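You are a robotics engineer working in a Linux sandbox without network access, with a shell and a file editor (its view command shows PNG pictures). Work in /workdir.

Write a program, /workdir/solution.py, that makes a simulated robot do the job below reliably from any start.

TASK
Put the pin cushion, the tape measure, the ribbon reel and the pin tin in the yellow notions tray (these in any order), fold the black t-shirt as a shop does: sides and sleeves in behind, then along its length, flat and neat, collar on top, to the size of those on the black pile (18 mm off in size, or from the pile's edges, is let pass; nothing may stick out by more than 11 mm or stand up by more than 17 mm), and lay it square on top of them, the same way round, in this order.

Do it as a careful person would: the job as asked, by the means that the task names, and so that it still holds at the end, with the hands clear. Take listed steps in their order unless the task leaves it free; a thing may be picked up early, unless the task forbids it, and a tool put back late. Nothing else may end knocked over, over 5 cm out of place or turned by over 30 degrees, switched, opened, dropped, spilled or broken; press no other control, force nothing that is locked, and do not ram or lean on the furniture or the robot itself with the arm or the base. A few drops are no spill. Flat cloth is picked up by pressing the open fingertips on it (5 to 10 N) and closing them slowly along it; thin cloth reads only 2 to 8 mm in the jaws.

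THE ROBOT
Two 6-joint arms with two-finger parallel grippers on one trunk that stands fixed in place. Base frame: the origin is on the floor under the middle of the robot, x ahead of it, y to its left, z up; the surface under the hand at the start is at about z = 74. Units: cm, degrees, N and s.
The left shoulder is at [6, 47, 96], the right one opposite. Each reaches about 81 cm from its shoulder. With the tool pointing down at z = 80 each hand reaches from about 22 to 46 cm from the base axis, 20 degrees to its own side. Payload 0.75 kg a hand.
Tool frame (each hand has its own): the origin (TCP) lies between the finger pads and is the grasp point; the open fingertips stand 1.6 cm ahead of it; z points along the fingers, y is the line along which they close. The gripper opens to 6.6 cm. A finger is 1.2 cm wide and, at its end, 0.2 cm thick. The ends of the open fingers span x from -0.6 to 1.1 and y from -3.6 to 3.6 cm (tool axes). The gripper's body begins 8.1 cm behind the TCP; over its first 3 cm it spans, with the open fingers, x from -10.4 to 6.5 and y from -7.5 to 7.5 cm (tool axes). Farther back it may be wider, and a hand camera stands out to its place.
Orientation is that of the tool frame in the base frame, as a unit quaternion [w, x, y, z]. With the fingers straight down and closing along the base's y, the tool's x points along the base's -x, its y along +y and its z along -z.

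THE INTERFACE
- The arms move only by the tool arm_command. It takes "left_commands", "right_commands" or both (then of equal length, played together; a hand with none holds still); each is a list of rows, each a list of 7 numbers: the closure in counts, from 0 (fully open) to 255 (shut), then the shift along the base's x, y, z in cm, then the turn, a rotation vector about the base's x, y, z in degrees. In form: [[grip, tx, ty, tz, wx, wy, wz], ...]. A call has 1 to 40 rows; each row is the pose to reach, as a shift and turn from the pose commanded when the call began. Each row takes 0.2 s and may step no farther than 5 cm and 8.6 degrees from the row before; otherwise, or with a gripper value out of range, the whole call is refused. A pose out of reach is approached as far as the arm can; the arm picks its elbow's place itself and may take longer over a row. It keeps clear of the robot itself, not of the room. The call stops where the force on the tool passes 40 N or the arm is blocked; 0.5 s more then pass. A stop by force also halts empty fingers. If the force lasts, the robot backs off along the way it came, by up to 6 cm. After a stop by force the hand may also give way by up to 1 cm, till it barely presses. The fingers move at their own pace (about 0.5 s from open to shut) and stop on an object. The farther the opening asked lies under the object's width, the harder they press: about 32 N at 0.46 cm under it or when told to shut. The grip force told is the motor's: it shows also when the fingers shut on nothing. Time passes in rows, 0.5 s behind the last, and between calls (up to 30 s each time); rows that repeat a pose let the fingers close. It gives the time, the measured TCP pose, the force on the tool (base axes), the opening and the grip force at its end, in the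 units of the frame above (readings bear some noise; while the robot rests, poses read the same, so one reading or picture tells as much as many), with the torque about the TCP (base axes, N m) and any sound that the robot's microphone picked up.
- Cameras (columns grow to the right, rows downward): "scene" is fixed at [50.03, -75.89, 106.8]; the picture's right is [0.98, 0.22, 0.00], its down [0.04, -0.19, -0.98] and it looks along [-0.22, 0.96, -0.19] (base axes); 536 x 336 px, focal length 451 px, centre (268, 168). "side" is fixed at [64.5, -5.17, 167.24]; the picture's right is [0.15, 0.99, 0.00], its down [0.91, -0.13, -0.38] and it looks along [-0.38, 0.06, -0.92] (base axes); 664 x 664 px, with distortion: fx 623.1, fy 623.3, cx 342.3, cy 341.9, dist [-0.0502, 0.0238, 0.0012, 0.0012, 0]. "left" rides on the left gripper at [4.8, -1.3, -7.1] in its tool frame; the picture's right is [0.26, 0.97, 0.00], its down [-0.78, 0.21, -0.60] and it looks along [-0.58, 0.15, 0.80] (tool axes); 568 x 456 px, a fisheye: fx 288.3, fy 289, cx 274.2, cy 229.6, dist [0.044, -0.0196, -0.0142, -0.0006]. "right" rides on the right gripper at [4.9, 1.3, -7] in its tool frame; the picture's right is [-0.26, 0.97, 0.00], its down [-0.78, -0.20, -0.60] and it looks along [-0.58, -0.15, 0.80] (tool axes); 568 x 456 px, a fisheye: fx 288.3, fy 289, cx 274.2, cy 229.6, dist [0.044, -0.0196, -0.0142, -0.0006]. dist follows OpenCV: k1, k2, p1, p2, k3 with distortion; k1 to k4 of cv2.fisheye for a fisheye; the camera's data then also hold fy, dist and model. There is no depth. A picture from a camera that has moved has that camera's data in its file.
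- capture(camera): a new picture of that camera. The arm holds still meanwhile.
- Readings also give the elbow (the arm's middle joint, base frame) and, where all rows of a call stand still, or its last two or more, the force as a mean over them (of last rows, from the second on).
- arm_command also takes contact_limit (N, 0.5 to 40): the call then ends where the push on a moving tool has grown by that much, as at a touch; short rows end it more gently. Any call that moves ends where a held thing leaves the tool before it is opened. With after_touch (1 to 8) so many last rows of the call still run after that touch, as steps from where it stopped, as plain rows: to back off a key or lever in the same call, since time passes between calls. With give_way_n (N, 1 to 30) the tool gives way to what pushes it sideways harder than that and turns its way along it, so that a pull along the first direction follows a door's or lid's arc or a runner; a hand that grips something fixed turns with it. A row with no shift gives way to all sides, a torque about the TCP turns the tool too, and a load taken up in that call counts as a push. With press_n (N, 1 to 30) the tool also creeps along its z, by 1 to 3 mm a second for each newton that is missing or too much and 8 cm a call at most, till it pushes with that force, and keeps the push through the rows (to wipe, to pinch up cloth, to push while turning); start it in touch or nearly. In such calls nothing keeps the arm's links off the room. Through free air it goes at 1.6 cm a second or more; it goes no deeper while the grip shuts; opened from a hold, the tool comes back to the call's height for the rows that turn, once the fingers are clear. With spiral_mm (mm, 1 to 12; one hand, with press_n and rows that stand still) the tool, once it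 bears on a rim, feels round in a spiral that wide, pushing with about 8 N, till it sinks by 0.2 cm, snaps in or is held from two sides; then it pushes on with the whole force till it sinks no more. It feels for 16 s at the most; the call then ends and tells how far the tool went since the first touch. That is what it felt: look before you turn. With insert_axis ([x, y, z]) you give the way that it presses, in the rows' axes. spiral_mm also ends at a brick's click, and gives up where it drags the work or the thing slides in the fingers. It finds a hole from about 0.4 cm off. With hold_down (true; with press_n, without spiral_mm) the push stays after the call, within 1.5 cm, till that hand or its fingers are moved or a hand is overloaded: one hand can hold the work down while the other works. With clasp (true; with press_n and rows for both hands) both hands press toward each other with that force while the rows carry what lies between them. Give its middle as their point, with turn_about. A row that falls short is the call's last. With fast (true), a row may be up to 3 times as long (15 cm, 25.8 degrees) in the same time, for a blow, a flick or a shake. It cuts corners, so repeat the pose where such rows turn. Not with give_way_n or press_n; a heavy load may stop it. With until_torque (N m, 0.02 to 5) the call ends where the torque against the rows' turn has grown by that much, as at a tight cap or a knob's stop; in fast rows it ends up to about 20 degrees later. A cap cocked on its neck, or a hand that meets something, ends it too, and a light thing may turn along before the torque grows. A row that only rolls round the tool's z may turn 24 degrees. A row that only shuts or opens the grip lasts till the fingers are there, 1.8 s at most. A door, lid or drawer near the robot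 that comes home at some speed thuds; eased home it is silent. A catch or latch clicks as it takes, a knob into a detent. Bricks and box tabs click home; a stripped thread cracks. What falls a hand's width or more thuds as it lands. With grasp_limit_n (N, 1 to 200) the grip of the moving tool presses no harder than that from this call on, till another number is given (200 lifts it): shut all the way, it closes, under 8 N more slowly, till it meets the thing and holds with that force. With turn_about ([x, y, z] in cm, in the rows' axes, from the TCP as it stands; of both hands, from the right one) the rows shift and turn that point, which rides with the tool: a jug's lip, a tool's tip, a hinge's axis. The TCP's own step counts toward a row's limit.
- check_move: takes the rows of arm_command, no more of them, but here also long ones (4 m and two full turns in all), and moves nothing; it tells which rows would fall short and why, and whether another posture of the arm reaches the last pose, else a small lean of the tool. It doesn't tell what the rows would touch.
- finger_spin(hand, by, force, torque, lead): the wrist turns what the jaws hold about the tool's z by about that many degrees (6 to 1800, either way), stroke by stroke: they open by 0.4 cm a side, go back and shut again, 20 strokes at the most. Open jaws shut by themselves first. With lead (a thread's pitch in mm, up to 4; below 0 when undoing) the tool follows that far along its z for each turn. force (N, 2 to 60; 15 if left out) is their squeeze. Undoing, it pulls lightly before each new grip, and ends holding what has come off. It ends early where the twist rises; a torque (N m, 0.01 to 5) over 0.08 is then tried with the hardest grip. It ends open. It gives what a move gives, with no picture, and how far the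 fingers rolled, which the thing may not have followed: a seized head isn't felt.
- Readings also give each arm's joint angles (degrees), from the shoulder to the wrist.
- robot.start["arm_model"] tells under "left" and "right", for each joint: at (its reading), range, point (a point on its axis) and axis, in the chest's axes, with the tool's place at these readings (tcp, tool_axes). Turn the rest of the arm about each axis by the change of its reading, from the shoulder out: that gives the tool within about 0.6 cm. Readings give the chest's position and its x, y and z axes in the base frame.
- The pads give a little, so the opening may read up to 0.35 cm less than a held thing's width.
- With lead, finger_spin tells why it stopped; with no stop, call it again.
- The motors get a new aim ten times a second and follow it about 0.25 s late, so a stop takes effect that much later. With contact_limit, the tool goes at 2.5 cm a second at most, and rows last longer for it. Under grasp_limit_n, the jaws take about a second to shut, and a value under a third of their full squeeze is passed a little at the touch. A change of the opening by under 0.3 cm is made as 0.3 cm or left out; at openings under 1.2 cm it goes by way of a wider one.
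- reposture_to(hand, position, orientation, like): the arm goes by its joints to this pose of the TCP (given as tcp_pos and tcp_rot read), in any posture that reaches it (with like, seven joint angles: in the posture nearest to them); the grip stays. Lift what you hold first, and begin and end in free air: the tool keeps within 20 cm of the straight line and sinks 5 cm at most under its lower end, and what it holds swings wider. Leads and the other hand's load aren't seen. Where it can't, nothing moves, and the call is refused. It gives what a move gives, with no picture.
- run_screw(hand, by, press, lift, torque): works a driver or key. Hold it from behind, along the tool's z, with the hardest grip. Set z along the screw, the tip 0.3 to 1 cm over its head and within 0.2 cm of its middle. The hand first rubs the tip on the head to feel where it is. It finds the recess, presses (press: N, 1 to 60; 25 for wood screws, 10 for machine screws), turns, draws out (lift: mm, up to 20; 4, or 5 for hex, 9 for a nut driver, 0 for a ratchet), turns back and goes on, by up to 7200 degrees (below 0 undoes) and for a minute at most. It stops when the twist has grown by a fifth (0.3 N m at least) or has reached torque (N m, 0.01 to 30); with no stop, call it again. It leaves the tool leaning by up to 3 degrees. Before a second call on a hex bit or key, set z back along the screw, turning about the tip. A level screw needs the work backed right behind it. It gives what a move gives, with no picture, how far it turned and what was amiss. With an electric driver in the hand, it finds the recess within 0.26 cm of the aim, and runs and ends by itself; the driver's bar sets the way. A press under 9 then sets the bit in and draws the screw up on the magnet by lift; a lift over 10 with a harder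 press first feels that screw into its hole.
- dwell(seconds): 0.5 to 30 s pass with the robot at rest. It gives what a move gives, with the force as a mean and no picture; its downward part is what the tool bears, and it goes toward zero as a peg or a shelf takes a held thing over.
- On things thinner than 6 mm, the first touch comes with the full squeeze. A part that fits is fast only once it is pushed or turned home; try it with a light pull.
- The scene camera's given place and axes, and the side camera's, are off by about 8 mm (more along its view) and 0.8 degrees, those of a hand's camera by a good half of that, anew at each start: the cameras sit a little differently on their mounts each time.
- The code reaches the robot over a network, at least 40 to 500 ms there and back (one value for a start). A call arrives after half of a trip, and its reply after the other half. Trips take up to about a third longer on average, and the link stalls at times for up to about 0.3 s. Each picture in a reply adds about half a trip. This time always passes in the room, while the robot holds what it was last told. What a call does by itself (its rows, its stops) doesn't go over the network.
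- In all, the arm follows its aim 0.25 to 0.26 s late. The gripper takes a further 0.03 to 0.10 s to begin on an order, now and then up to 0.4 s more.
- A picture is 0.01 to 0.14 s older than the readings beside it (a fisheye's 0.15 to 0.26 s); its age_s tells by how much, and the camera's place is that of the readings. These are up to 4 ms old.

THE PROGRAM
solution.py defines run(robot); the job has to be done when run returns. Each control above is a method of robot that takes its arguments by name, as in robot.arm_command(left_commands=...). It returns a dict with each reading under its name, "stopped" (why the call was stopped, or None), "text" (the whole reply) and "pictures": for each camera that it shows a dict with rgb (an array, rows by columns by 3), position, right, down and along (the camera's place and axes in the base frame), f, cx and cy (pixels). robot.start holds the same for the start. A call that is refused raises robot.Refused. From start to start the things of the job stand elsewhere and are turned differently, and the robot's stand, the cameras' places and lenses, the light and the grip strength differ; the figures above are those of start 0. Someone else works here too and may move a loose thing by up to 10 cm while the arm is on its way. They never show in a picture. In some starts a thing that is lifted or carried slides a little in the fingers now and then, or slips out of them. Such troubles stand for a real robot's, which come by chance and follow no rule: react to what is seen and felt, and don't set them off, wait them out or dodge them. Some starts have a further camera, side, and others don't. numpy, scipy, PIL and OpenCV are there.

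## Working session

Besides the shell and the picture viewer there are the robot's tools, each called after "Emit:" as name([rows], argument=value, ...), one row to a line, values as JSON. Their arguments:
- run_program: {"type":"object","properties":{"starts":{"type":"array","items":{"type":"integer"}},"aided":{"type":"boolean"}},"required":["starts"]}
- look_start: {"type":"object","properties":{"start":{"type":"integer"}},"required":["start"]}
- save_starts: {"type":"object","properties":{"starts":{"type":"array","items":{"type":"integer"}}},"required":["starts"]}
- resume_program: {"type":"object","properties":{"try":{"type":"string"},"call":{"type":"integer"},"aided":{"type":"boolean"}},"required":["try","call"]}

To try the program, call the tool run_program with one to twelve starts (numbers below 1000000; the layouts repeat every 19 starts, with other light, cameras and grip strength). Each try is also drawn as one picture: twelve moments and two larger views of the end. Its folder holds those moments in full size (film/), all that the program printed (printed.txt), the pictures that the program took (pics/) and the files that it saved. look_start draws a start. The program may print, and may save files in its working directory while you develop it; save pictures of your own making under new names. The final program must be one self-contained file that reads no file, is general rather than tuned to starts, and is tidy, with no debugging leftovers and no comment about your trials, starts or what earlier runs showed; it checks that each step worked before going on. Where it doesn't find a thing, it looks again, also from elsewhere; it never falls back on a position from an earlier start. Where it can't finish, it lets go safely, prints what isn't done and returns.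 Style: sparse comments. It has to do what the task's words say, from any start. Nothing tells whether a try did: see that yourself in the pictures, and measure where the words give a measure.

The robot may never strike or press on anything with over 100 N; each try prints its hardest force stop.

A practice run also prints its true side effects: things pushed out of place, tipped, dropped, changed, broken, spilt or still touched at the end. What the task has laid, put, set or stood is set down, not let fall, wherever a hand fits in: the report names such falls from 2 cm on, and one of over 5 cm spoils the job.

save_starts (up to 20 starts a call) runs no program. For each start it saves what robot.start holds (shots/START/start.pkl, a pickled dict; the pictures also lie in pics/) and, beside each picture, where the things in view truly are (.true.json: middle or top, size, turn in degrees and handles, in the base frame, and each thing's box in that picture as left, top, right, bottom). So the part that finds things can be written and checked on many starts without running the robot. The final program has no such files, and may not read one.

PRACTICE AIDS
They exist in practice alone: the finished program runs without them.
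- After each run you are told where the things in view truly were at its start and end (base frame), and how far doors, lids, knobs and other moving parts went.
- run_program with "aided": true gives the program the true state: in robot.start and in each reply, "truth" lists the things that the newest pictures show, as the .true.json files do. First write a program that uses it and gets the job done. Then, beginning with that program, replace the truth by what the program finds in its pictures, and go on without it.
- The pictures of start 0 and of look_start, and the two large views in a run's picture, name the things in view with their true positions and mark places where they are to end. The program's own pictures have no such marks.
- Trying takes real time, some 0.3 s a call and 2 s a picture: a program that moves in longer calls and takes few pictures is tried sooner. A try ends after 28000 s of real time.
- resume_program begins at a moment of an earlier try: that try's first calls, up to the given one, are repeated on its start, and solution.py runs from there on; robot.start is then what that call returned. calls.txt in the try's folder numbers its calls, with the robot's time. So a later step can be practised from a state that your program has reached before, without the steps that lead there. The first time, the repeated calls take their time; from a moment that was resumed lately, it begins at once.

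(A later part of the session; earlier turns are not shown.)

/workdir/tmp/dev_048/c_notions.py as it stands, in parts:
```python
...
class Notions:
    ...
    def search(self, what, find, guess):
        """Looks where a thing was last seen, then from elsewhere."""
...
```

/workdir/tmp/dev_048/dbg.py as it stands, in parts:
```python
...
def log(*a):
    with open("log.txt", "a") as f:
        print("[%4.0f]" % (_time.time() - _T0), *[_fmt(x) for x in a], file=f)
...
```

```bash
cd /workdir; grep -v " pic left\| pic right" runs/048_start2025/log.txt | cut -c1-190 | sed -n '/#239 /,$p' | head -90; cat tmp/seq.py; cat tmp/h.py
```

```text
[2708] #239 t=486.0 l 17 to [49.6, 0.8, 74.2] tilt 26 err [0.1, 0.2, 0.2] F [-4, 3, 1] w 5.66   
[2725] #240 t=488.0 l 6 to [49.6, 0.8, 74.5] tilt 26 err [0.2, 0.0, 0.0] F [1, -3, -1] w 0.18 {'grasp_limit_n': 200}  
[2725] SPAN 52.79
[2740] #241 t=489.8 l 5 to [49.6, 0.8, 92.0] tilt 27 err [0.2, -0.0, 0.1] F [-1, 0, -2] w 0.18   
[2740] #241 t=489.8 r 5 to [36.0, -45.2, 92.0] tilt 14 err [0.0, 0.1, 0.2] F [0, 0, -2] w 0.29   
[2792] #242 t=496.4 l 29 to [32.5, 26.4, 76.0] tilt 9 err [0.5, 0.1, -0.0] F [2, -1, 1] w 0.18   
[2792] #242 t=496.4 r 29 to [32.5, -26.4, 76.0] tilt 9 err [0.1, 0.2, 0.1] F [1, 1, 1] w 0.29   
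[2803] #243 t=498.0 l 3 to [32.5, 26.4, 83.0] tilt 9 err [0.3, 0.1, 0.2] F [0, 0, -2] w 3.97   
[2803] #243 t=498.0 r 3 to [32.5, -26.4, 83.0] tilt 9 err [0.2, 0.3, 0.2] F [-1, 0, -1] w 3.98   
[2803] STEP
[2807] #244 t=500.8 l 10 to [36.0, 14.0, 112.0] tilt 0 err [0.2, 0.2, 0.2] F [-4, 5, -4] w 6.56   
[2807] #244 t=500.8 r 10 to [36.0, -14.0, 112.0] tilt 0 err [0.2, 0.3, 0.2] F [-3, -5, -3] w 6.59   
[2812] #247 pic side {'own_corners': [[55.9, 3.5, 75.2], [33.5, 28.0, 75.6], [66.2, 8.9, 74.5], [32.7, -28.5, 75.0]], 'neck': [54.0, -16.8, 74.2], 'lies_open': 0.62, 'top_z': 77.2}
[2812] flat? [55.95, -15.53, -40.88] [0.79, 13.2, 17.31] 0.0
[2812] hem? []
[2812] diagonal? {'left': [33.2, 28.1], 'right': [31.7, -28.3]} 32.65 8.07
[2818] #248 t=506.1 l 15 to [63.7, 7.3, 74.4] tilt 38 err [0.4, 0.1, 0.5] F [-5, 3, 2] w 5.66   
[2818] #248 t=506.1 r 15 to [32.5, -26.9, 74.1] tilt 0 err [-0.2, 0.1, -0.2] F [0, 0, 2] w 5.7   
[2842] #249 t=508.0 l 6 to [63.7, 7.3, 74.7] tilt 38 err [0.5, 0.1, 0.3] F [1, -1, -2] w 0.0 {'grasp_limit_n': 200}  
[2842] #249 t=508.0 r 6 to [32.5, -26.9, 74.4] tilt 0 err [-0.1, 0.1, -0.0] F [2, 2, -3] w 0.5 {'grasp_limit_n': 200}  
[2862] #250 t=509.6 l 3 to [63.7, 7.3, 81.7] tilt 38 err [0.1, 0.2, -0.3] F [0, 0, -2] w 4.0   
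[2862] #250 t=509.6 r 3 to [32.5, -26.9, 81.4] tilt 0 err [-0.1, 0.1, 0.3] F [0, 0, -2] w 3.98   
[2862] SLIP a corner of the shirt could not be pinched
[2867] #251 t=513.0 l 13 to [34.0, 32.0, 104.0] tilt 0 err [0.3, 0.1, 0.3] F [2, -2, 2] w 6.38   
[2870] #252 t=516.0 r 11 to [34.0, -32.0, 104.0] tilt 0 err [-0.1, 0.4, 0.2] F [0, 0, -2] w 6.59   
[2870] STEP
[2873] #253 t=518.2 l 7 to [36.0, 14.0, 112.0] tilt 0 err [0.3, -0.3, 0.2] F [-4, 4, -4] w 6.38   
[2873] #253 t=518.2 r 7 to [36.0, -14.0, 112.0] tilt 0 err [-0.1, 0.5, -0.0] F [-3, -4, -3] w 6.59   
[2878] #256 pic side {'own_corners': [[56.0, 3.5, 75.2], [33.6, 28.0, 75.6], [66.2, 8.9, 74.4], [32.0, -28.4, 74.5]], 'neck': [54.0, -16.8, 74.2], 'lies_open': 0.62, 'top_z': 77.2}
[2878] flat? [55.96, -15.47, -40.82] [0.83, 13.2, 17.33] 0.0
[2878] hem? []
[2878] diagonal? {'left': [33.2, 28.1], 'right': [31.7, -28.3]} 32.64 8.37
[2885] #257 t=523.3 l 15 to [63.7, 7.5, 74.4] tilt 38 err [0.2, -0.0, 0.5] F [-5, 3, 2] w 5.49   
[2885] #257 t=523.3 r 15 to [32.3, -26.8, 74.1] tilt 0 err [0.1, 0.3, -0.1] F [0, 0, 2] w 5.58   
[2901] #258 t=525.3 l 6 to [63.7, 7.5, 74.7] tilt 38 err [0.4, -0.1, 0.5] F [-3, 2, 0] w 0.0 {'grasp_limit_n': 200}  
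[2901] #258 t=525.3 r 6 to [32.3, -26.8, 74.4] tilt 0 err [0.0, 0.2, -0.1] F [2, 2, -3] w 0.5 {'grasp_limit_n': 200}  
[2912] #259 t=526.9 l 3 to [63.7, 7.5, 81.7] tilt 38 err [0.2, 0.2, -0.3] F [0, 0, -2] w 4.0   
[2912] #259 t=526.9 r 3 to [32.3, -26.8, 81.4] tilt 0 err [-0.1, 0.1, 0.1] F [0, 0, -2] w 3.98   
[2912] SLIP a corner of the shirt could not be pinched
[2916] #260 t=530.3 l 13 to [34.0, 32.0, 104.0] tilt 0 err [0.0, 0.1, 0.1] F [3, -1, 1] w 6.4   
[2919] #261 t=533.5 r 12 to [34.0, -32.0, 104.0] tilt 0 err [0.0, 0.2, 0.1] F [0, 1, -2] w 6.58   
[2919] STEP
[2921] #262 t=535.7 l 7 to [36.0, 14.0, 112.0] tilt 0 err [0.1, -0.0, 0.2] F [-4, 4, -4] w 6.4   
[2921] #262 t=535.7 r 7 to [36.0, -14.0, 112.0] tilt 0 err [0.0, 0.4, -0.1] F [-3, -4, -3] w 6.58   
[2929] #265 pic side {'own_corners': [[55.9, 3.5, 75.2], [33.5, 28.0, 75.6], [66.2, 8.9, 74.4], [31.8, -28.4, 74.4]], 'neck': [54.0, -16.8, 74.2], 'lies_open': 0.62, 'top_z': 77.2}
[2929] flat? [55.9, -15.32, -40.72] [0.81, 13.18, 17.35] 0.0
[2929] hem? []
[2932] #266 t=538.9 l 6 to [34.0, 32.0, 104.0] tilt 0 err [0.0, 0.1, 0.5] F [2, 0, 1] w 6.4   
[2934] #267 t=540.9 r 6 to [41.9, -2.7, 103.0] tilt 13 err [0.3, 0.1, 0.2] F [-4, -5, -2] w 6.58   
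[2941] #269 t=544.8 r 13 to [32.1, -27.0, 74.1] tilt 0 err [-0.2, 0.1, 0.0] F [-1, -1, 2] w 5.58   
[2966] #270 t=546.8 r 6 to [32.1, -27.0, 74.4] tilt 0 err [-0.1, 0.0, -0.0] F [1, 1, -2] w 0.42 {'grasp_limit_n': 200}  
[2966] STEP
[3080] #271 t=555.7 r 40 to [36.0, -45.2, 91.0] tilt 14 err [0.1, 0.3, 0.0] F [0, 1, 1] w 0.42   
[3080] #271 t=555.7 l 40 to [39.0, 5.0, 104.0] tilt 5 err [0.5, 0.2, 0.4] F [-5, 6, -4] w 6.4   
[3084] LOWEST left [30.8, 3.2]
[3089] #273 pic side {'own_corners': [[43.6, -15.2, 76.5], [30.8, 3.2, 74.7], [48.8, -7.3, 74.1], [34.6, -45.0, 90.6]], 'neck': [38.9, -31.2, 74.2], 'lies_open': 0.34, 'top_z': 93.6}
[3116] #274 t=559.9 l 13 to [31.5, 1.9, 73.8] tilt 0 err [0.3, 0.0, 0.1] F [1, 0, 2] w 5.7   
[3133] #275 t=561.9 l 6 to [31.5, 1.9, 74.1] tilt 0 err [0.1, 0.3, -0.2] F [1, -2, -1] w 0.26 {'grasp_limit_n': 200}  
[3133] SPAN 52.19
[3148] #276 t=563.7 l 5 to [31.5, 1.9, 92.0] tilt 0 err [0.3, -0.1, -0.0] F [0, 0, -2] w 0.26   
[3148] #276 t=563.7 r 5 to [36.0, -45.2, 92.0] tilt 14 err [-0.1, 0.3, 0.2] F [0, 1, -2] w 0.42   
[3247] #277 t=570.7 l 30 to [32.5, 26.1, 76.0] tilt 9 err [0.2, 0.2, 0.3] F [1, 0, 1] w 0.26   
[3247] #277 t=570.7 r 30 to [32.5, -26.1, 76.0] tilt 9 err [0.2, -0.0, 0.0] F [0, 0, 1] w 0.37   
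[3266] #278 t=572.3 l 3 to [32.5, 26.1, 83.0] tilt 9 err [0.4, 0.1, 0.3] F [0, 0, -2] w 4.05   
[3266] #278 t=572.3 r 3 to [32.5, -26.1, 83.0] tilt 9 err [0.1, 0.1, 0.1] F [0, 0, -1] w 3.97   
[3266] STEP
[3270] #279 t=575.2 l 10 to [36.0, 14.0, 112.0] tilt 0 err [0.2, 0.3, 0.1] F [-4, 4, -4] w 6.59   
[3270] #279 t=575.2 r 10 to [36.0, -14.0, 112.0] tilt 0 err [-0.1, 0.3, -0.2] F [-2, -3, -1] w 6.56   
[3276] #282 pic side {'own_corners': [[55.0, 5.1, 76.1], [32.1, 26.5, 75.2], [64.9, 9.3, 74.2], [32.3, -27.5, 74.1]], 'neck': [52.8, -15.7, 74.2], 'lies_open': 0.58, 'top_z': 77.7}
[3276] flat? [55.81, -13.39, -38.4] [1.61, 13.14, 17.32] 0.0
[3276] hem? []
[3276] diagonal? {'left': [32.0, 26.9], 'right': [31.4, -27.1]} 32.31 8.16
[3284] #283 t=580.1 l 14 to [62.5, 7.8, 74.4] tilt 39 err [0.4, 0.5, 0.5] F [-4, 4, 1] w 5.6   
[3284] #283 t=580.1 r 14 to [32.3, -25.8, 74.1] tilt 0 err [-0.0, 0.1, -0.0] F [1, 1, 2] w 5.66   
[3305] #284 t=582.0 l 6 to [62.5, 7.8, 74.7] tilt 39 err [0.5, 0.2, 0.7] F [-2, 2, 0] w 0.0 {'grasp_limit_n': 200}  
[3305] #284 t=582.0 r 6 to [32.3, -25.8, 74.4] tilt 0 err [-0.2, 0.1, -0.1] F [1, 1, -3] w 0.51 {'grasp_limit_n': 200}  
[3316] #285 t=583.6 l 3 to [62.5, 7.8, 81.7] tilt 39 err [0.4, 0.3, 0.0] F [4, -5, -2] w 4.0   
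[3316] #285 t=583.6 r 3 to [32.3, -25.8, 81.4] tilt 0 err [0.0, 0.2, 0.2] F [0, -1, -1] w 4.02   
[3316] SLIP a corner of the shirt could not be pinched
[3318] #286 t=586.8 l 12 to [34.0, 32.0, 104.0] tilt 0 err [0.3, -0.1, 0.4] F [2, -2, 2] w 6.59   
[3321] #287 t=589.9 r 11 to [34.0, -32.0, 104.0] tilt 0 err [-0.3, 0.4, 0.0] F [0, 1, -2] w 6.58   
[3321] STEP
[3323] #288 t=592.0 l 7 to [36.0, 14.0, 112.0] tilt 0 err [0.2, 0.2, 0.0] F [-3, 5, -4] w 6.59   
[3323] #288 t=592.0 r 7 to [36.0, -14.0, 112.0] tilt 0 err [-0.1, 0.3, -0.2] F [-4, -4, -4] w 6.58   
[3328] #291 pic side {'own_corners': [[55.0, 5.1, 76.1], [32.1, 26.5, 75.2], [64.9, 9.3, 74.2], [31.3, -27.3, 74.4]], 'neck': [52.9, -15.8, 74.2], 'lies_open': 0.58, 'top_z': 77.5}
[3328] flat? [56.07, -12.89, -37.47] [1.56, 13.1, 17.39] 0.0
[3328] hem? []
[3328] diagonal? {'left': [32.0, 26.9], 'right': [31.1, -27.1]} 32.13 7.44
[3334] #292 t=597.0 l 14 to [62.2, 7.1, 74.4] tilt 38 err [0.3, -0.1, 0.3] F [-5, 4, 3] w 5.6   
[3334] #292 t=597.0 r 14 to [32.0, -25.8, 74.1] tilt 0 err [-0.0, 0.0, -0.2] F [1, 0, 1] w 5.58   
"""seq.py RUN... : one row per run: the surveys that follow STEP or precede STRIP"""
exec(open('tmp/ld.py').read())
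import glob,re
box=[float(v) for v in os.environ.get('B','17 82 -38 42').split()]
ch=Chart(*box,(box[1]-box[0])/float(os.environ.get('H',170))); rows=[]
C=int(os.environ.get('C',10))
for d in sum([sorted(glob.glob('runs/'+a+'*')) for a in sys.argv[1:]],[]):
    P=pics(d); L=open(d+'/log.txt').read().split('\n'); ks=[]; on=False
    for i,l in enumerate(L):
        if l.endswith('STEP'): on=True
        if l.endswith('FLAT'): on=False
        m=re.search(r'#(\d+) pic right',l)
        if on and m and 'pic left' in L[i-1]: ks.append(int(m[1]))
    ims=[]
    for k1 in ks[1:][:int(os.environ.get('N',99))]:
        kk=[k1-1,k1]; views=[P[k].top(ch,TABLE+.3) for k in kk]
        w=[s*1.0/(1+np.linalg.norm(ch.xy-P[k].place[:2],axis=-1))**6*(1+1e4*~dark(c)) for k,(c,s) in zip(kk,views)]
        im=show(np.where((w[0]>w[1])[...,None],views[0][0],views[1][0])*1.6,views[0][1]|views[-1][1],.8)
        t=P[k1].truth.get('black t-shirt')
        if t and 'own_corners' in t:
            for i,q in enumerate(t['own_corners']+[t['neck']]): cv2.putText(im,'0123N'[i],tuple((px(ch,q)+[-4,4]).tolist()),0,.42,(0,160,0) if i in (0,3) else (255,0,200),1)
        cv2.putText(im,'%s:%d'%(d[14:],k1),(4,12),0,.42,(255,0,0)); ims.append(im)
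    rows+=ims+([0*ims[0]]*(-len(ims)%C) if os.environ.get('R') and ims else [])
cv2.imwrite('tmp/a.png',tile(rows,C))
"""h.py run[:call|:all|:a-b]... : merged hand-camera top views of surveys (left+right picture pairs)"""
exec(open('tmp/ld.py').read())
ims=[]
box=[float(v) for v in os.environ.get('B','17 77 -32 32').split()]
ch=Chart(*box,(box[1]-box[0])/float(os.environ.get('H',420)))
for a in sys.argv[1:]:
    d,_,n=a.partition(':'); P=pics('runs/'+d)
    pairs=[k for k in sorted(P) if k>30 and P[k].hand=='right' and k-1 in P and P[k-1].hand=='left' and P[k].place[2]>TABLE+30]
    if n=='all': pairs=pairs[1:]
    elif '-' in n: pairs=[k for k in pairs if int(n.split('-')[0])<=k<=int(n.split('-')[1])]
    else: pairs=[k for k in pairs if k<=int(n or 9999)][-1:]
    for k1 in pairs:
        ks=[k1-1,k1]
        views=[P[k].top(ch,TABLE+.3) for k in ks]
        w=[s*1.0/(1+np.linalg.norm(ch.xy-P[k].place[:2],axis=-1))**6*(1+1e4*~dark(c)) for k,(c,s) in zip(ks,views)]
        c=np.where((w[0]>w[1])[...,None],views[0][0],views[1][0])
        im=show(c*1.6,views[0][1]|views[-1][1],.8)
        if ch.x.shape[0]>280: grid(im,ch)
        t=P[k1].truth.get('black t-shirt')
        if t and 'own_corners' in t:
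            for i,q in enumerate(t['own_corners']+[t['neck']]): cv2.putText(im,'0123N'[i],tuple((px(ch,q)+[-4,4]).tolist()),0,.42,(0,160,0) if i in (0,3) else (255,0,200),1)
        cv2.putText(im,'%s:%d'%(d[9:],k1),(20,22),0,.45,(255,0,0)); ims.append(im)
cv2.imwrite('tmp/a.png',tile(ims,int(os.environ.get('C',3))))
```

```bash
cd /workdir; B="17 82 -38 42" H=330 C=4 python tmp/h.py 048_start2025:100-260
```

```text
(no output)
```

View /workdir/tmp/a.png

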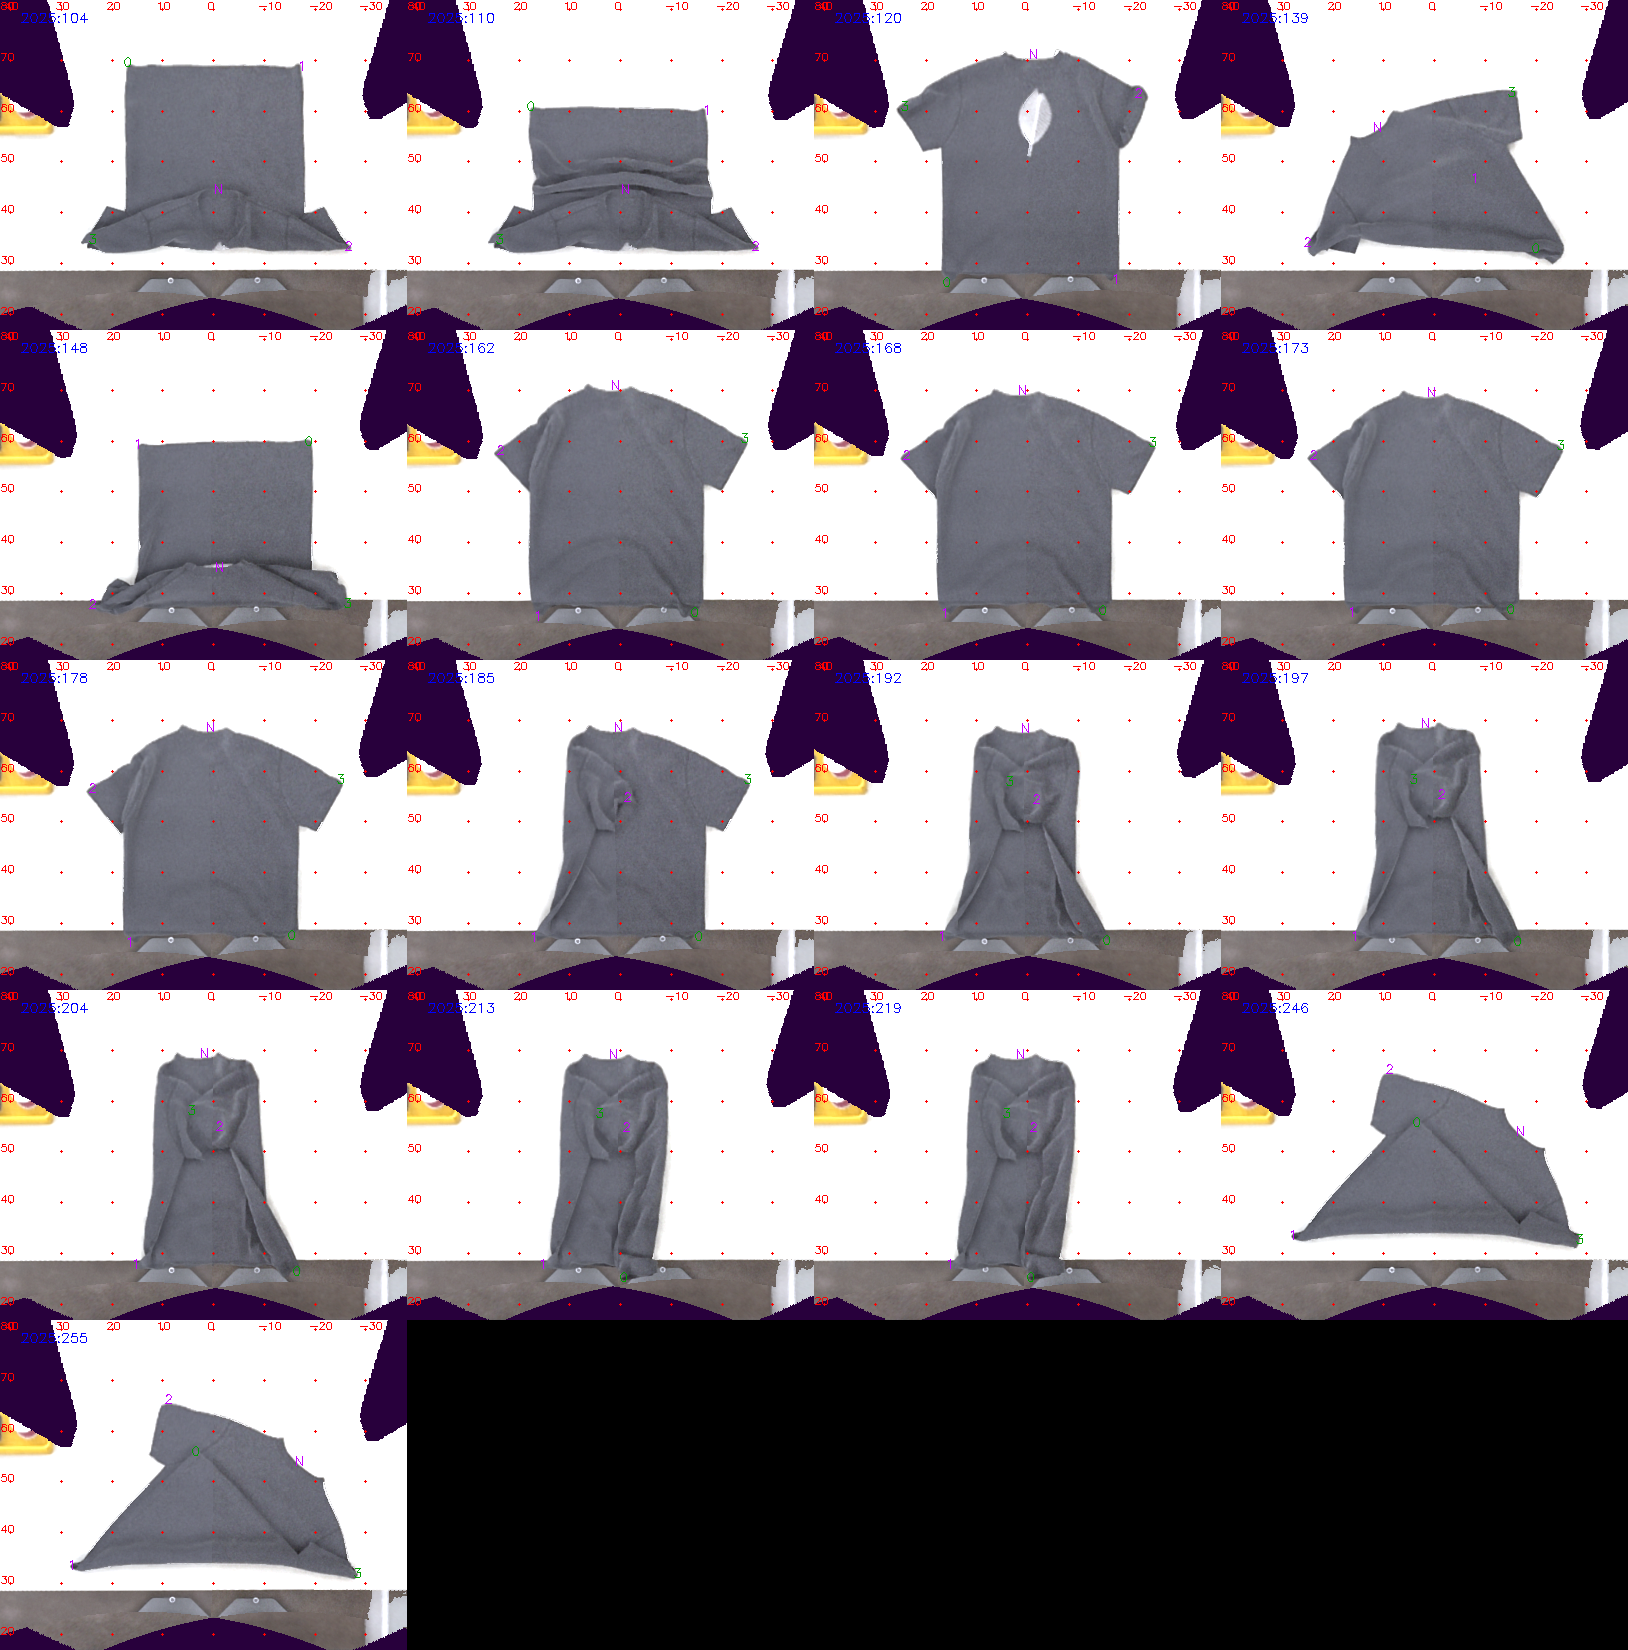

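```bash
cd /workdir; cat > tmp/pr.py <<'E'
import glob,re,sys,numpy as np
for d in sorted(glob.glob('runs/%s*'%sys.argv[1])):
    L=open(d+'/log.txt').read().split('\n'); R=[]
    for l in L:
        m=re.search(r'#(\d+) t=(\S+) ([lr]) (\d+) to (\[.*?\]) tilt (\d+) err (\[.*?\]) F (\[.*?\]) w (\S+) (.*)',l)
        if m: R.append((int(m[1]),m[3],eval(m[5]),int(m[6]),eval(m[7]),eval(m[8]),float(m[9]),m[10]))
    print(d, [l for l in L if 'calib' in l][0][12:])
    for h in 'lr':
        r=[x for x in R if x[1]==h]; out=[]
        for a,b in zip(r,r[1:]):
            if 'grasp_limit_n\': 200' in b[7] and a[2][2]<74.8 and a[0]>70:
                dist=np.hypot(a[2][0]-6,a[2][1]-47*(1 if h=='l' else -1))
                out.append((dist,'%2.0f:%.1f/%d%s'%(dist,a[2][2]+a[4][2]-0.9*np.sin(np.radians(a[3]))-74,a[5][2],'' if b[6]>0.04 else 'X')))
        print('  ',h,' '.join(o[1] for o in sorted(out)))
E
python tmp/pr.py 048
```

```text
runs/048_start2014  503 {'left': [0.33, 0.01, -0.15, -0.32, 1.59, -1.19, 0.18, 0.44, -0.07, 0.27, 0.06, -0.16], 'right': [0.33, 0.03, -0.38, -0.58, 1.54, -3.12, 0.15, 0.21, -0.14, 0.32, 0.2, -0.02]}
   l 30:0.0/2 39:0.3/7 44:0.2/10 52:0.5/9 53:0.1/7 56:0.1/6 60:0.2/7 60:0.3/5 67:0.4/4
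   r 38:0.3/9 44:0.1/8 47:0.1/1 49:0.4/9 54:0.2/7 56:0.1/1 59:0.1/10 60:0.3/7 63:0.3/3X 63:0.4/3 74:0.3/2
runs/048_start2016  553 {'left': [0.63, -0.16, 0.18, -2.03, 1.36, -0.49, 0.48, -0.1, -0.01, -0.21, -0.0, -0.09], 'right': [1.15, 0.85, 0.14, -3.48, -0.92, 1.55, -0.28, 0.14, 0.01, -0.38, 0.24, 0.72]}
   l 31:-0.1/8 31:-0.1/6 38:0.1/11 41:0.2/15 49:-0.1/7 54:0.3/8 59:-0.2/7 59:-0.1/4 60:0.1/8 61:0.1/7 62:-0.1/5 64:0.1/4
   r 31:0.1/2 35:0.0/1 41:0.0/0 48:0.2/5 54:-0.4/0 58:-0.6/1 59:-0.2/1 60:-0.3/1 61:-0.2/1 62:-0.3/2 63:-0.1/2 63:-0.5/1 64:-0.3/2X 66:0.0/2 67:0.0/2X 71:0.1/1X 72:0.1/2
runs/048_start2017  509 {'left': [0.17, -0.09, -0.23, -2.42, -1.58, -0.72, 0.21, -0.36, -0.1, 0.76, 0.3, -0.46], 'right': [-0.54, 0.27, -0.11, -0.88, 1.41, -0.09, 0.26, 0.33, 0.04, 0.4, -0.22, 0.07]}
   l 31:0.1/1 39:0.2/11 45:0.2/7 55:0.4/10 58:0.3/8 62:0.1/7
   r 39:0.2/2 43:0.1/4 47:-0.1/6 58:-0.1/4 59:0.3/2 62:-0.0/4 63:0.2/2
runs/048_start2019  614 {'left': [0.63, -0.01, 0.13, -2.04, 0.35, 2.02, 0.72, -0.76, 0.12, 0.07, -0.31, -0.34], 'right': [-0.12, -0.05, -0.15, 0.42, 0.78, -4.02, -0.06, 0.27, -0.18, -0.26, 0.09, -0.49]}
   l 34:0.2/1 43:0.2/2 48:0.1/4 58:0.4/5 64:0.2/2 66:0.0/0
   r 41:0.2/5 45:0.3/6 54:0.3/5 56:0.1/5 57:0.0/3 61:0.3/4 69:0.4/2
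runs/048_start2021  522 {'left': [-0.14, 0.05, -0.34, -1.36, -3.62, 0.72, 0.23, 0.29, 0.05, -0.33, -0.06, -0.24], 'right': [-0.36, 0.18, -0.37, -1.18, -0.21, -3.02, 0.04, -0.31, -0.1, -0.01, -0.13, 0.03]}
   l 40:0.2/3 46:0.1/2 50:0.7/1 54:0.3/2 60:0.2/4 63:0.0/3 69:0.4/2
   r 34:0.2/2 39:0.2/6X 40:0.2/2 46:0.1/4 52:0.0/8 57:0.4/4 61:0.0/4 62:0.2/4
runs/048_start2023  556 {'left': [-0.86, -0.16, -0.31, 2.99, -0.64, 2.04, 0.48, -0.03, 0.09, -0.09, -0.02, 0.64], 'right': [0.08, -0.33, 0.21, -0.45, -1.14, -0.45, 0.65, -0.04, -0.06, -0.01, 0.3, 0.52]}
   l 30:0.5/2 39:0.5/2 40:0.5/5 44:0.5/9 45:0.5/5 48:0.4/6 51:1.0/1 51:0.6/6 53:0.5/7 55:0.4/2 59:0.5/6 60:0.5/7 60:0.7/6 63:0.6/4 65:0.6/3X 65:0.7/4 65:0.5/3 66:0.6/4
   r 29:0.0/14 38:0.4/8 39:0.4/7 44:0.3/8 45:0.3/10 54:0.4/8X 54:0.4/6 55:0.2/6 55:0.2/7 57:0.6/5 58:0.4/6 61:0.4/5 62:0.3/5 62:0.5/3 66:0.5/3 66:0.5/4 72:0.7/3
runs/048_start2025  600 {'left': [0.08, 0.43, 0.2, 0.66, 0.2, -2.49, 0.38, -0.15, -0.17, 0.63, 0.28, -1.03], 'right': [0.18, 0.33, 0.24, -0.05, -1.1, -2.29, 0.52, 0.08, -0.09, 0.28, 0.08, -0.16]}
   l 36:0.4/2 40:0.2/3 52:-0.1/2 55:0.1/2 61:0.0/1 62:0.1/0X 62:0.4/1 62:0.4/1X 62:-0.2/1 64:0.0/1 66:0.5/2X 66:0.1/1X 67:0.1/1 68:0.2/1 69:0.3/1X 69:0.1/3X 70:0.3/2X 70:0.3/2X 72:0.4/2 74:0.2/1
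   r 33:0.1/2 33:0.0/2 33:-0.1/2 33:0.1/2 34:-0.1/1 34:0.1/2 34:0.2/2 34:0.0/2 40:0.1/2X 40:0.0/1 54:-0.1/1 56:-0.2/3 56:-0.2/1 59:-0.2/6 60:0.2/1 61:-0.0/2 62:0.0/1 63:0.3/1 65:0.0/2X 65:0.0/2 66:0.1/1 66:0.0/0 66:0.0/2X 66:0.1/3X 67:0.3/2X 67:-0.1/2X 69:0.1/1
runs/048_start2027  489 {'left': [-0.85, 0.19, -0.16, 1.35, -1.29, -0.8, -0.19, -0.32, -0.01, 0.03, -0.11, -0.28], 'right': [-0.3, 0.29, 0.22, -1.68, 1.27, 1.33, -0.15, 0.13, 0.13, -0.36, -0.59, 0.36]}
   l 
   r 
runs/048_start2028  631 {'left': [-0.82, -0.27, -0.26, 2.83, 1.48, 4.0, 0.08, 0.01, 0.15, -0.14, 0.1, -0.32], 'right': [0.11, 0.01, -0.21, -0.5, 1.17, 2.74, -0.39, 0.24, 0.2, -0.39, -0.69, 0.27]}
   l 63:0.7/6 71:0.8/4
   r 36:0.2/2 60:0.3/5 66:0.3/2
runs/048_start2030  602 {'left': [-1.06, 0.06, -0.24, 1.8, -1.96, 0.87, 0.26, 0.45, 0.05, 0.31, -0.17, -0.65], 'right': [-0.25, 0.15, -0.18, -1.15, 0.7, -0.25, 0.19, -0.55, -0.01, -0.51, -0.14, -0.17]}
   l 38:0.1/16 38:0.1/12 39:0.1/14 40:0.1/14 41:0.3/13 61:0.3/8 64:0.2/9 66:0.3/4 67:0.2/7 67:0.4/6 67:0.5/5 67:0.6/5 68:0.4/4 69:0.6/4
   r 38:0.4/1 40:0.4/1 56:0.1/3 60:0.3/2 65:0.6/2 66:0.3/1 67:0.4/1 68:0.7/1 69:0.4/2 70:0.4/1 71:0.4/1 74:0.5/3
runs/048_start2031  593 {'left': [1.02, -0.24, -0.91, -1.63, -1.12, -1.42, -0.02, -0.34, -0.02, -0.48, -0.14, 0.2], 'right': [-0.55, 0.11, -0.68, 1.61, -3.35, -1.25, -0.28, 0.14, -0.03, -0.19, -0.15, 0.1]}
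   l 34:0.4/16 42:0.6/11 48:0.8/13 52:0.8/11 54:0.5/10 61:0.9/9 68:0.9/6 69:0.6/2
   r 42:0.3/7 46:0.5/10 53:0.4/4 54:0.1/6 59:0.3/4 60:0.3/4 64:0.2/3 71:0.4/4
runs/048_start2032  487 {'left': [2.08, -0.25, -0.24, -3.22, 1.03, -1.66, 0.31, 0.36, -0.11, -0.32, 0.39, 0.21], 'right': [0.5, 0.23, -0.43, 0.79, -3.14, -0.19, 0.06, 0.14, 0.01, -0.37, -0.19, 0.07]}
   l 31:0.3/2 40:0.3/10 44:0.4/15 52:0.4/8 63:0.3/10 64:0.5/5X 64:0.5/5
   r 39:0.0/2 46:0.1/5 49:-0.1/3 50:-0.2/7 53:0.1/6 58:0.1/3 61:0.0/3
```

```bash
cd /workdir; for s in 2014 2021 2032; do echo == $s; grep -v " pic left\| pic right" runs/048_start$s/log.txt | grep -B3 -A2 "NOTOK" | cut -c1-330 | head -60; done
```

```text
== 2014
[1017] #113 t=197.2 r 4 to [61.0, -18.2, 88.0] tilt 23 err [0.1, -0.0, -0.1] F [1, 0, -3] w 0.19   
[1056] #114 t=199.9 l 10 to [48.0, 16.0, 125.0] tilt 59 err [0.2, 0.0, -0.1] F [0, 0, -1] w 0.14   
[1056] #114 t=199.9 r 10 to [48.0, -16.0, 125.0] tilt 59 err [-0.1, -0.0, 0.2] F [0, 0, -2] w 0.19   
[1096] #115 t=202.8 l 25 to [24.5, 16.0, 75.3] tilt 0 err [45.7, -0.1, 43.4] F [0, 0, 0] w 0.14  stopped in row 8 (right hand): the held thing left the tool; the commanded pose is now the measured one NOTOK
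[1096] #115 t=202.8 r 25 to [24.5, -16.0, 75.3] tilt 0 err [45.5, -0.1, 44.0] F [-4, -2, -2] w 0.0  stopped in row 8 (right hand): the held thing left the tool; the commanded pose is now the measured one NOTOK
[1096] TEXT ['stopped in row 8 (right hand): the held thing left the tool; the commanded pose is now the measured one']
[1096] SLIP the shirt slipped from the fingers
--
[2765] PILE [39.09, -21.45, -0.76] [22.42, 20.16] [38.97, -32.29, 74.49, 89.29, 6.6] [[40.4, -21.6, 1.0], [40.3, -21.5, 2.0], [39.7, -21.3, 0.0]]
[2765] PUSH [1.0, 0.0, 0.0, 14.0] expect [39.28, -7.46, -0.76]
[2769] #249 t=506.7 r 14 to [38.9, -35.7, 74.5] tilt 17 err [-0.2, -0.0, 0.1] F [1, 0, 1] w 6.59   
[2771] #250 t=508.2 r 20 to [39.1, -18.7, 74.5] tilt 17 err [0.1, -15.2, -0.0] F [2, 0, -1] w 6.59  stopped in row 5 (right hand): the force on the tool passed its limit at 40 N (the readings are from after the stop); the commanded pose is now the measured one NOTOK
[2771] TEXT ['stops so far: 1, the hardest at 40 N', 'stopped in row 5 (right hand): the force on the tool passed its limit at 40 N (the readings are from after the stop); the commanded pose is now the measured one']
[2773] #251 t=509.9 r 5 to [39.2, -36.4, 91.0] tilt 16 err [-0.2, -0.2, -0.0] F [0, 0, -2] w 6.59   
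--
[2777] PILE [39.08, -21.51, -0.51] [22.42, 20.15] [39.19, -33.94, 74.42, 89.24, 6.6] [[40.4, -21.6, 1.0], [40.3, -21.5, 2.0], [39.7, -21.3, 0.0]]
[2777] PUSH [1.0, 0.0, 0.0, 14.0] expect [39.21, -7.51, -0.51]
[2780] #254 t=516.6 r 14 to [39.0, -35.8, 74.5] tilt 17 err [-0.1, -0.0, -0.1] F [-4, -2, 11] w 6.54   
[2783] #255 t=518.5 r 20 to [39.1, -18.8, 74.5] tilt 17 err [1.0, -15.4, 0.0] F [1, 1, -1] w 6.59  stopped in row 6 (right hand): the force on the tool passed its limit at 40 N (the readings are from after the stop); the commanded pose is now the measured one NOTOK
[2783] TEXT ['stops so far: 2, the hardest at 40 N', 'stopped in row 6 (right hand): the force on the tool passed its limit at 40 N (the readings are from after the stop); the commanded pose is now the measured one']
[2784] #256 t=520.1 r 5 to [40.1, -36.7, 91.0] tilt 17 err [-0.5, -0.2, -0.2] F [0, 1, -2] w 6.59   
--
[3782] PILE [43.67, -60.5, -11.5] [22.43, 20.14] [51.56, -50.72, 74.51, 255.36, 6.6] [[45.4, -60.1, -20.0], [45.4, -60.2, -20.0], [44.9, -60.1, -18.0]]
[3782] PUSH [0.0, -4.6, 14.0, 0.9] expect [44.57, -60.49, -15.2]
[3785] #311 t=672.0 r 11 to [29.5, -52.9, 74.3] tilt 2 err [0.2, 0.2, -0.1] F [-1, 1, 17] w 6.56   
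[3787] #312 t=673.3 r 12 to [33.8, -52.8, 74.3] tilt 5 err [-3.9, -0.1, -0.2] F [-3, 2, 10] w 6.54  stopped in row 4 (right hand): the force on the tool passed its limit at 47 N (the readings are from after the stop); the commanded pose is now the measured one NOTOK
[3787] TEXT ['stops so far: 3, the hardest at 47 N', 'stopped in row 4 (right hand): the force on the tool passed its limit at 47 N (the readings are from after the stop); the commanded pose is now the measured one']
[3789] #313 t=675.0 r 5 to [27.5, -52.4, 91.0] tilt 1 err [-0.0, -0.0, 0.1] F [0, 0, -2] w 6.56   
[3792] #314 t=677.2 r 8 to [37.6, -57.0, 111.0] tilt 6 err [0.2, 0.3, -0.5] F [-3, 0, -2] w 6.56   
[3793] PILE [43.62, -60.47, -11.32] [22.44, 20.14] [29.94, -52.86, 74.11, -11.5, 6.6] [[45.4, -60.1, -20.0], [45.4, -60.2, -20.0], [44.9, -60.1, -18.0]]
[3793] PUSH [0.0, -4.6, 14.0, 0.9] expect [44.52, -60.46, -15.02]
[3797] #316 t=681.1 r 11 to [29.4, -52.9, 74.3] tilt 2 err [-0.1, 0.3, -0.2] F [0, 0, 6] w 6.54  stopped in row 11 (right hand): the force on the tool passed its limit at 40 N (the readings are from after the stop); the commanded pose is now the measured one NOTOK
[3797] TEXT ['stops so far: 4, the hardest at 47 N', 'stopped in row 11 (right hand): the force on the tool passed its limit at 40 N (the readings are from after the stop); the commanded pose is now the measured one']
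[3799] #317 t=682.8 r 5 to [26.8, -52.1, 91.0] tilt 1 err [-0.0, 0.0, 0.3] F [0, 0, 0] w 6.56   
--
[3803] PILE [43.61, -60.46, -11.22] [22.44, 20.14] [29.26, -52.62, 74.12, -11.32, 6.6] [[45.4, -60.1, -20.0], [45.4, -60.2, -20.0], [44.9, -60.1, -18.0]]
[3803] PUSH [0.0, -6.9, 14.0, 0.9] expect [44.51, -60.46, -16.03]
[3806] #320 t=688.2 r 11 to [29.4, -53.0, 74.3] tilt 2 err [-0.1, 0.2, -0.1] F [-1, 0, 7] w 6.56   
[3808] #321 t=689.6 r 12 to [33.8, -52.6, 74.3] tilt 5 err [-4.3, -0.3, -0.2] F [-1, 1, 10] w 6.54  stopped in row 4 (right hand): the force on the tool passed its limit at 40 N (the readings are from after the stop); the commanded pose is now the measured one NOTOK
[3808] TEXT ['stops so far: 5, the hardest at 47 N', 'stopped in row 4 (right hand): the force on the tool passed its limit at 40 N (the readings are from after the stop); the commanded pose is now the measured one']
[3810] #322 t=691.2 r 5 to [27.1, -52.4, 91.0] tilt 1 err [0.0, 0.2, -0.1] F [0, 0, -1] w 6.56   
== 2021
[2158] PILE [38.53, -19.12, 25.41] [22.33, 20.32] [43.48, -29.1, 74.59, 116.35, 6.6] [[38.9, -18.7, 30.0], [38.5, -18.5, 30.0], [38.0, -18.3, 29.0]]
[2158] PUSH [1.0, -6.9, -14.0, 14.0] expect [39.45, -5.31, -5.02]
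[2163] #223 t=436.9 r 17 to [40.5, -34.1, 74.5] tilt 16 err [-0.1, 0.1, 0.2] F [1, 1, 1] w 6.6   
[2175] #224 t=441.5 r 20 to [33.9, -16.2, 74.5] tilt 16 err [1.3, -1.2, 0.6] F [0, 1, 3] w 6.58  stopped in row 20 (right hand): the force on the tool passed its limit at 40 N (the readings are from after the stop); the commanded pose is now the measured one NOTOK
[2175] TEXT ['stops so far: 1, the hardest at 40 N', 'stopped in row 20 (right hand): the force on the tool passed its limit at 40 N (the readings are from after the stop); the commanded pose is now the measured one']
[2177] #225 t=443.1 r 5 to [35.1, -19.9, 91.0] tilt 17 err [0.1, -0.3, -0.2] F [0, 0, -1] w 6.6   
== 2032
[  95] #32 t=58.8 l 23 to [64.0, 48.3, 75.6] tilt 10 err [-0.1, 0.1, 0.1] F [-6, -1, 0] w 0.22   
[  97] #33 t=60.4 l 1 to [64.0, 48.3, 75.0] tilt 10 err [0.1, 0.2, 0.1] F [-1, 1, 0] w 0.22   
[  99] #34 t=61.7 l 1 to [64.0, 48.3, 75.0] tilt 10 err [0.2, 0.1, 0.1] F [-2, 1, 0] w 2.62   
[ 100] #35 t=63.3 l 3 to [64.0, 48.3, 82.0] tilt 10 err [-1.0, -0.1, -3.0] F [6, 1, -18] w 2.62   NOTOK
[ 100] TEXT []
[ 102] #36 t=64.6 l 7 to [61.1, 39.3, 95.0] tilt 0 err [1.8, 8.1, -15.0] F [1, -1, 1] w 4.2  stopped in row 2 (left hand): the force on the tool passed its limit at 40 N (the readings are from after the stop); the commanded pose is now the measured one NOTOK
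[ 102] TEXT ['stops so far: 1, the hardest at 40 N', 'stopped in row 2 (left hand): the force on the tool passed its limit at 40 N (the readings are from after the stop); the commanded pose is now the measured one']
[ 107] #38 t=67.9 l 8 to [60.4, 40.3, 101.0] tilt 6 err [-0.6, 0.8, -1.6] F [-5, 1, -2] w 6.6   
--
[ 117] #43 t=75.2 l 1 to [43.5, 22.9, 77.6] tilt 8 err [0.2, 0.3, 0.5] F [-2, 2, 1] w 6.6   
[ 118] #44 t=76.6 l 2 to [43.5, 22.9, 74.1] tilt 8 err [0.4, 0.0, 0.5] F [1, 0, 1] w 6.6   
[ 120] #45 t=78.6 l 1 to [43.5, 22.9, 74.1] tilt 8 err [0.4, 0.1, 0.4] F [0, 0, 4] w 4.46 {'grasp_limit_n': 22}  
[ 125] #46 t=81.8 l 11 to [66.4, 36.6, 78.7] tilt 9 err [-7.9, -4.6, 0.4] F [2, -1, 1] w 0.96  stopped in row 8 (left hand): the held thing left the tool; the commanded pose is now the measured one NOTOK
[ 125] TEXT ['stops so far: 1, the hardest at 40 N', 'stopped in row 8 (left hand): the held thing left the tool; the commanded pose is now the measured one']
[ 126] #47 t=83.0 l 1 to [58.6, 32.0, 79.1] tilt 9 err [-0.1, 0.0, -0.0] F [1, 0, 0] w 5.61   
--
[3286] PILE [39.56, -56.92, 8.41] [22.34, 20.14] [34.85, -46.39, 74.46, 282.67, 6.6] [[39.1, -56.4, 8.0], [39.1, -56.4, 8.0], [38.6, -57.4, 8.0]]
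[3286] PUSH [3.0, 0.0, 14.0, 9.0] expect [41.98, -65.57, -5.1]
[3290] #300 t=727.2 r 13 to [37.5, -42.8, 74.5] tilt 16 err [0.1, 0.2, -0.2] F [1, 0, 2] w 6.59   
[3300] #301 t=729.7 r 12 to [43.0, -54.3, 74.5] tilt 16 err [-4.1, 8.2, -0.2] F [-7, 0, 11] w 6.45  stopped in row 8 (right hand): the force on the tool passed its limit at 41 N (the readings are from after the stop); the commanded pose is now the measured one NOTOK
[3300] TEXT ['stops so far: 2, the hardest at 41 N', 'stopped in row 8 (right hand): the force on the tool passed its limit at 41 N (the readings are from after the stop); the commanded pose is now the measured one']
[3310] #302 t=731.7 r 5 to [38.6, -43.7, 91.0] tilt 17 err [-0.0, -0.0, -0.2] F [0, 0, -2] w 6.6   
--
[3457] #321 t=779.0 l 2 to [34.0, 32.0, 104.0] tilt 0 err [0.1, 0.2, 0.7] F [0, 0, -1] w 6.5   
[3459] #322 t=781.8 l 9 to [60.0, 39.3, 95.0] tilt 0 err [0.1, 0.6, 0.1] F [-6, 1, -2] w 6.5   
[3463] #324 t=784.5 l 5 to [62.8, 48.5, 81.0] tilt 10 err [0.1, 0.3, 0.2] F [0, 0, 1] w 2.6   
[3464] #325 t=786.1 l 2 to [62.8, 48.5, 75.0] tilt 10 err [1.7, 0.2, 5.8] F [-4, -1, 4] w 2.6  stopped in row 2 (left hand): the force on the tool passed its limit at 53 N (the readings are from after the stop); the commanded pose is now the measured one NOTOK
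[3464] TEXT ['stops so far: 3, the hardest at 53 N', 'stopped in row 2 (left hand): the force on the tool passed its limit at 53 N (the readings are from after the stop); the commanded pose is now the measured one']
[3465] #326 t=787.8 l 1 to [64.4, 48.7, 80.8] tilt 13 err [-0.0, -0.0, 0.0] F [-1, -1, 4] w 0.0 {'grasp_limit_n': 200}  
```

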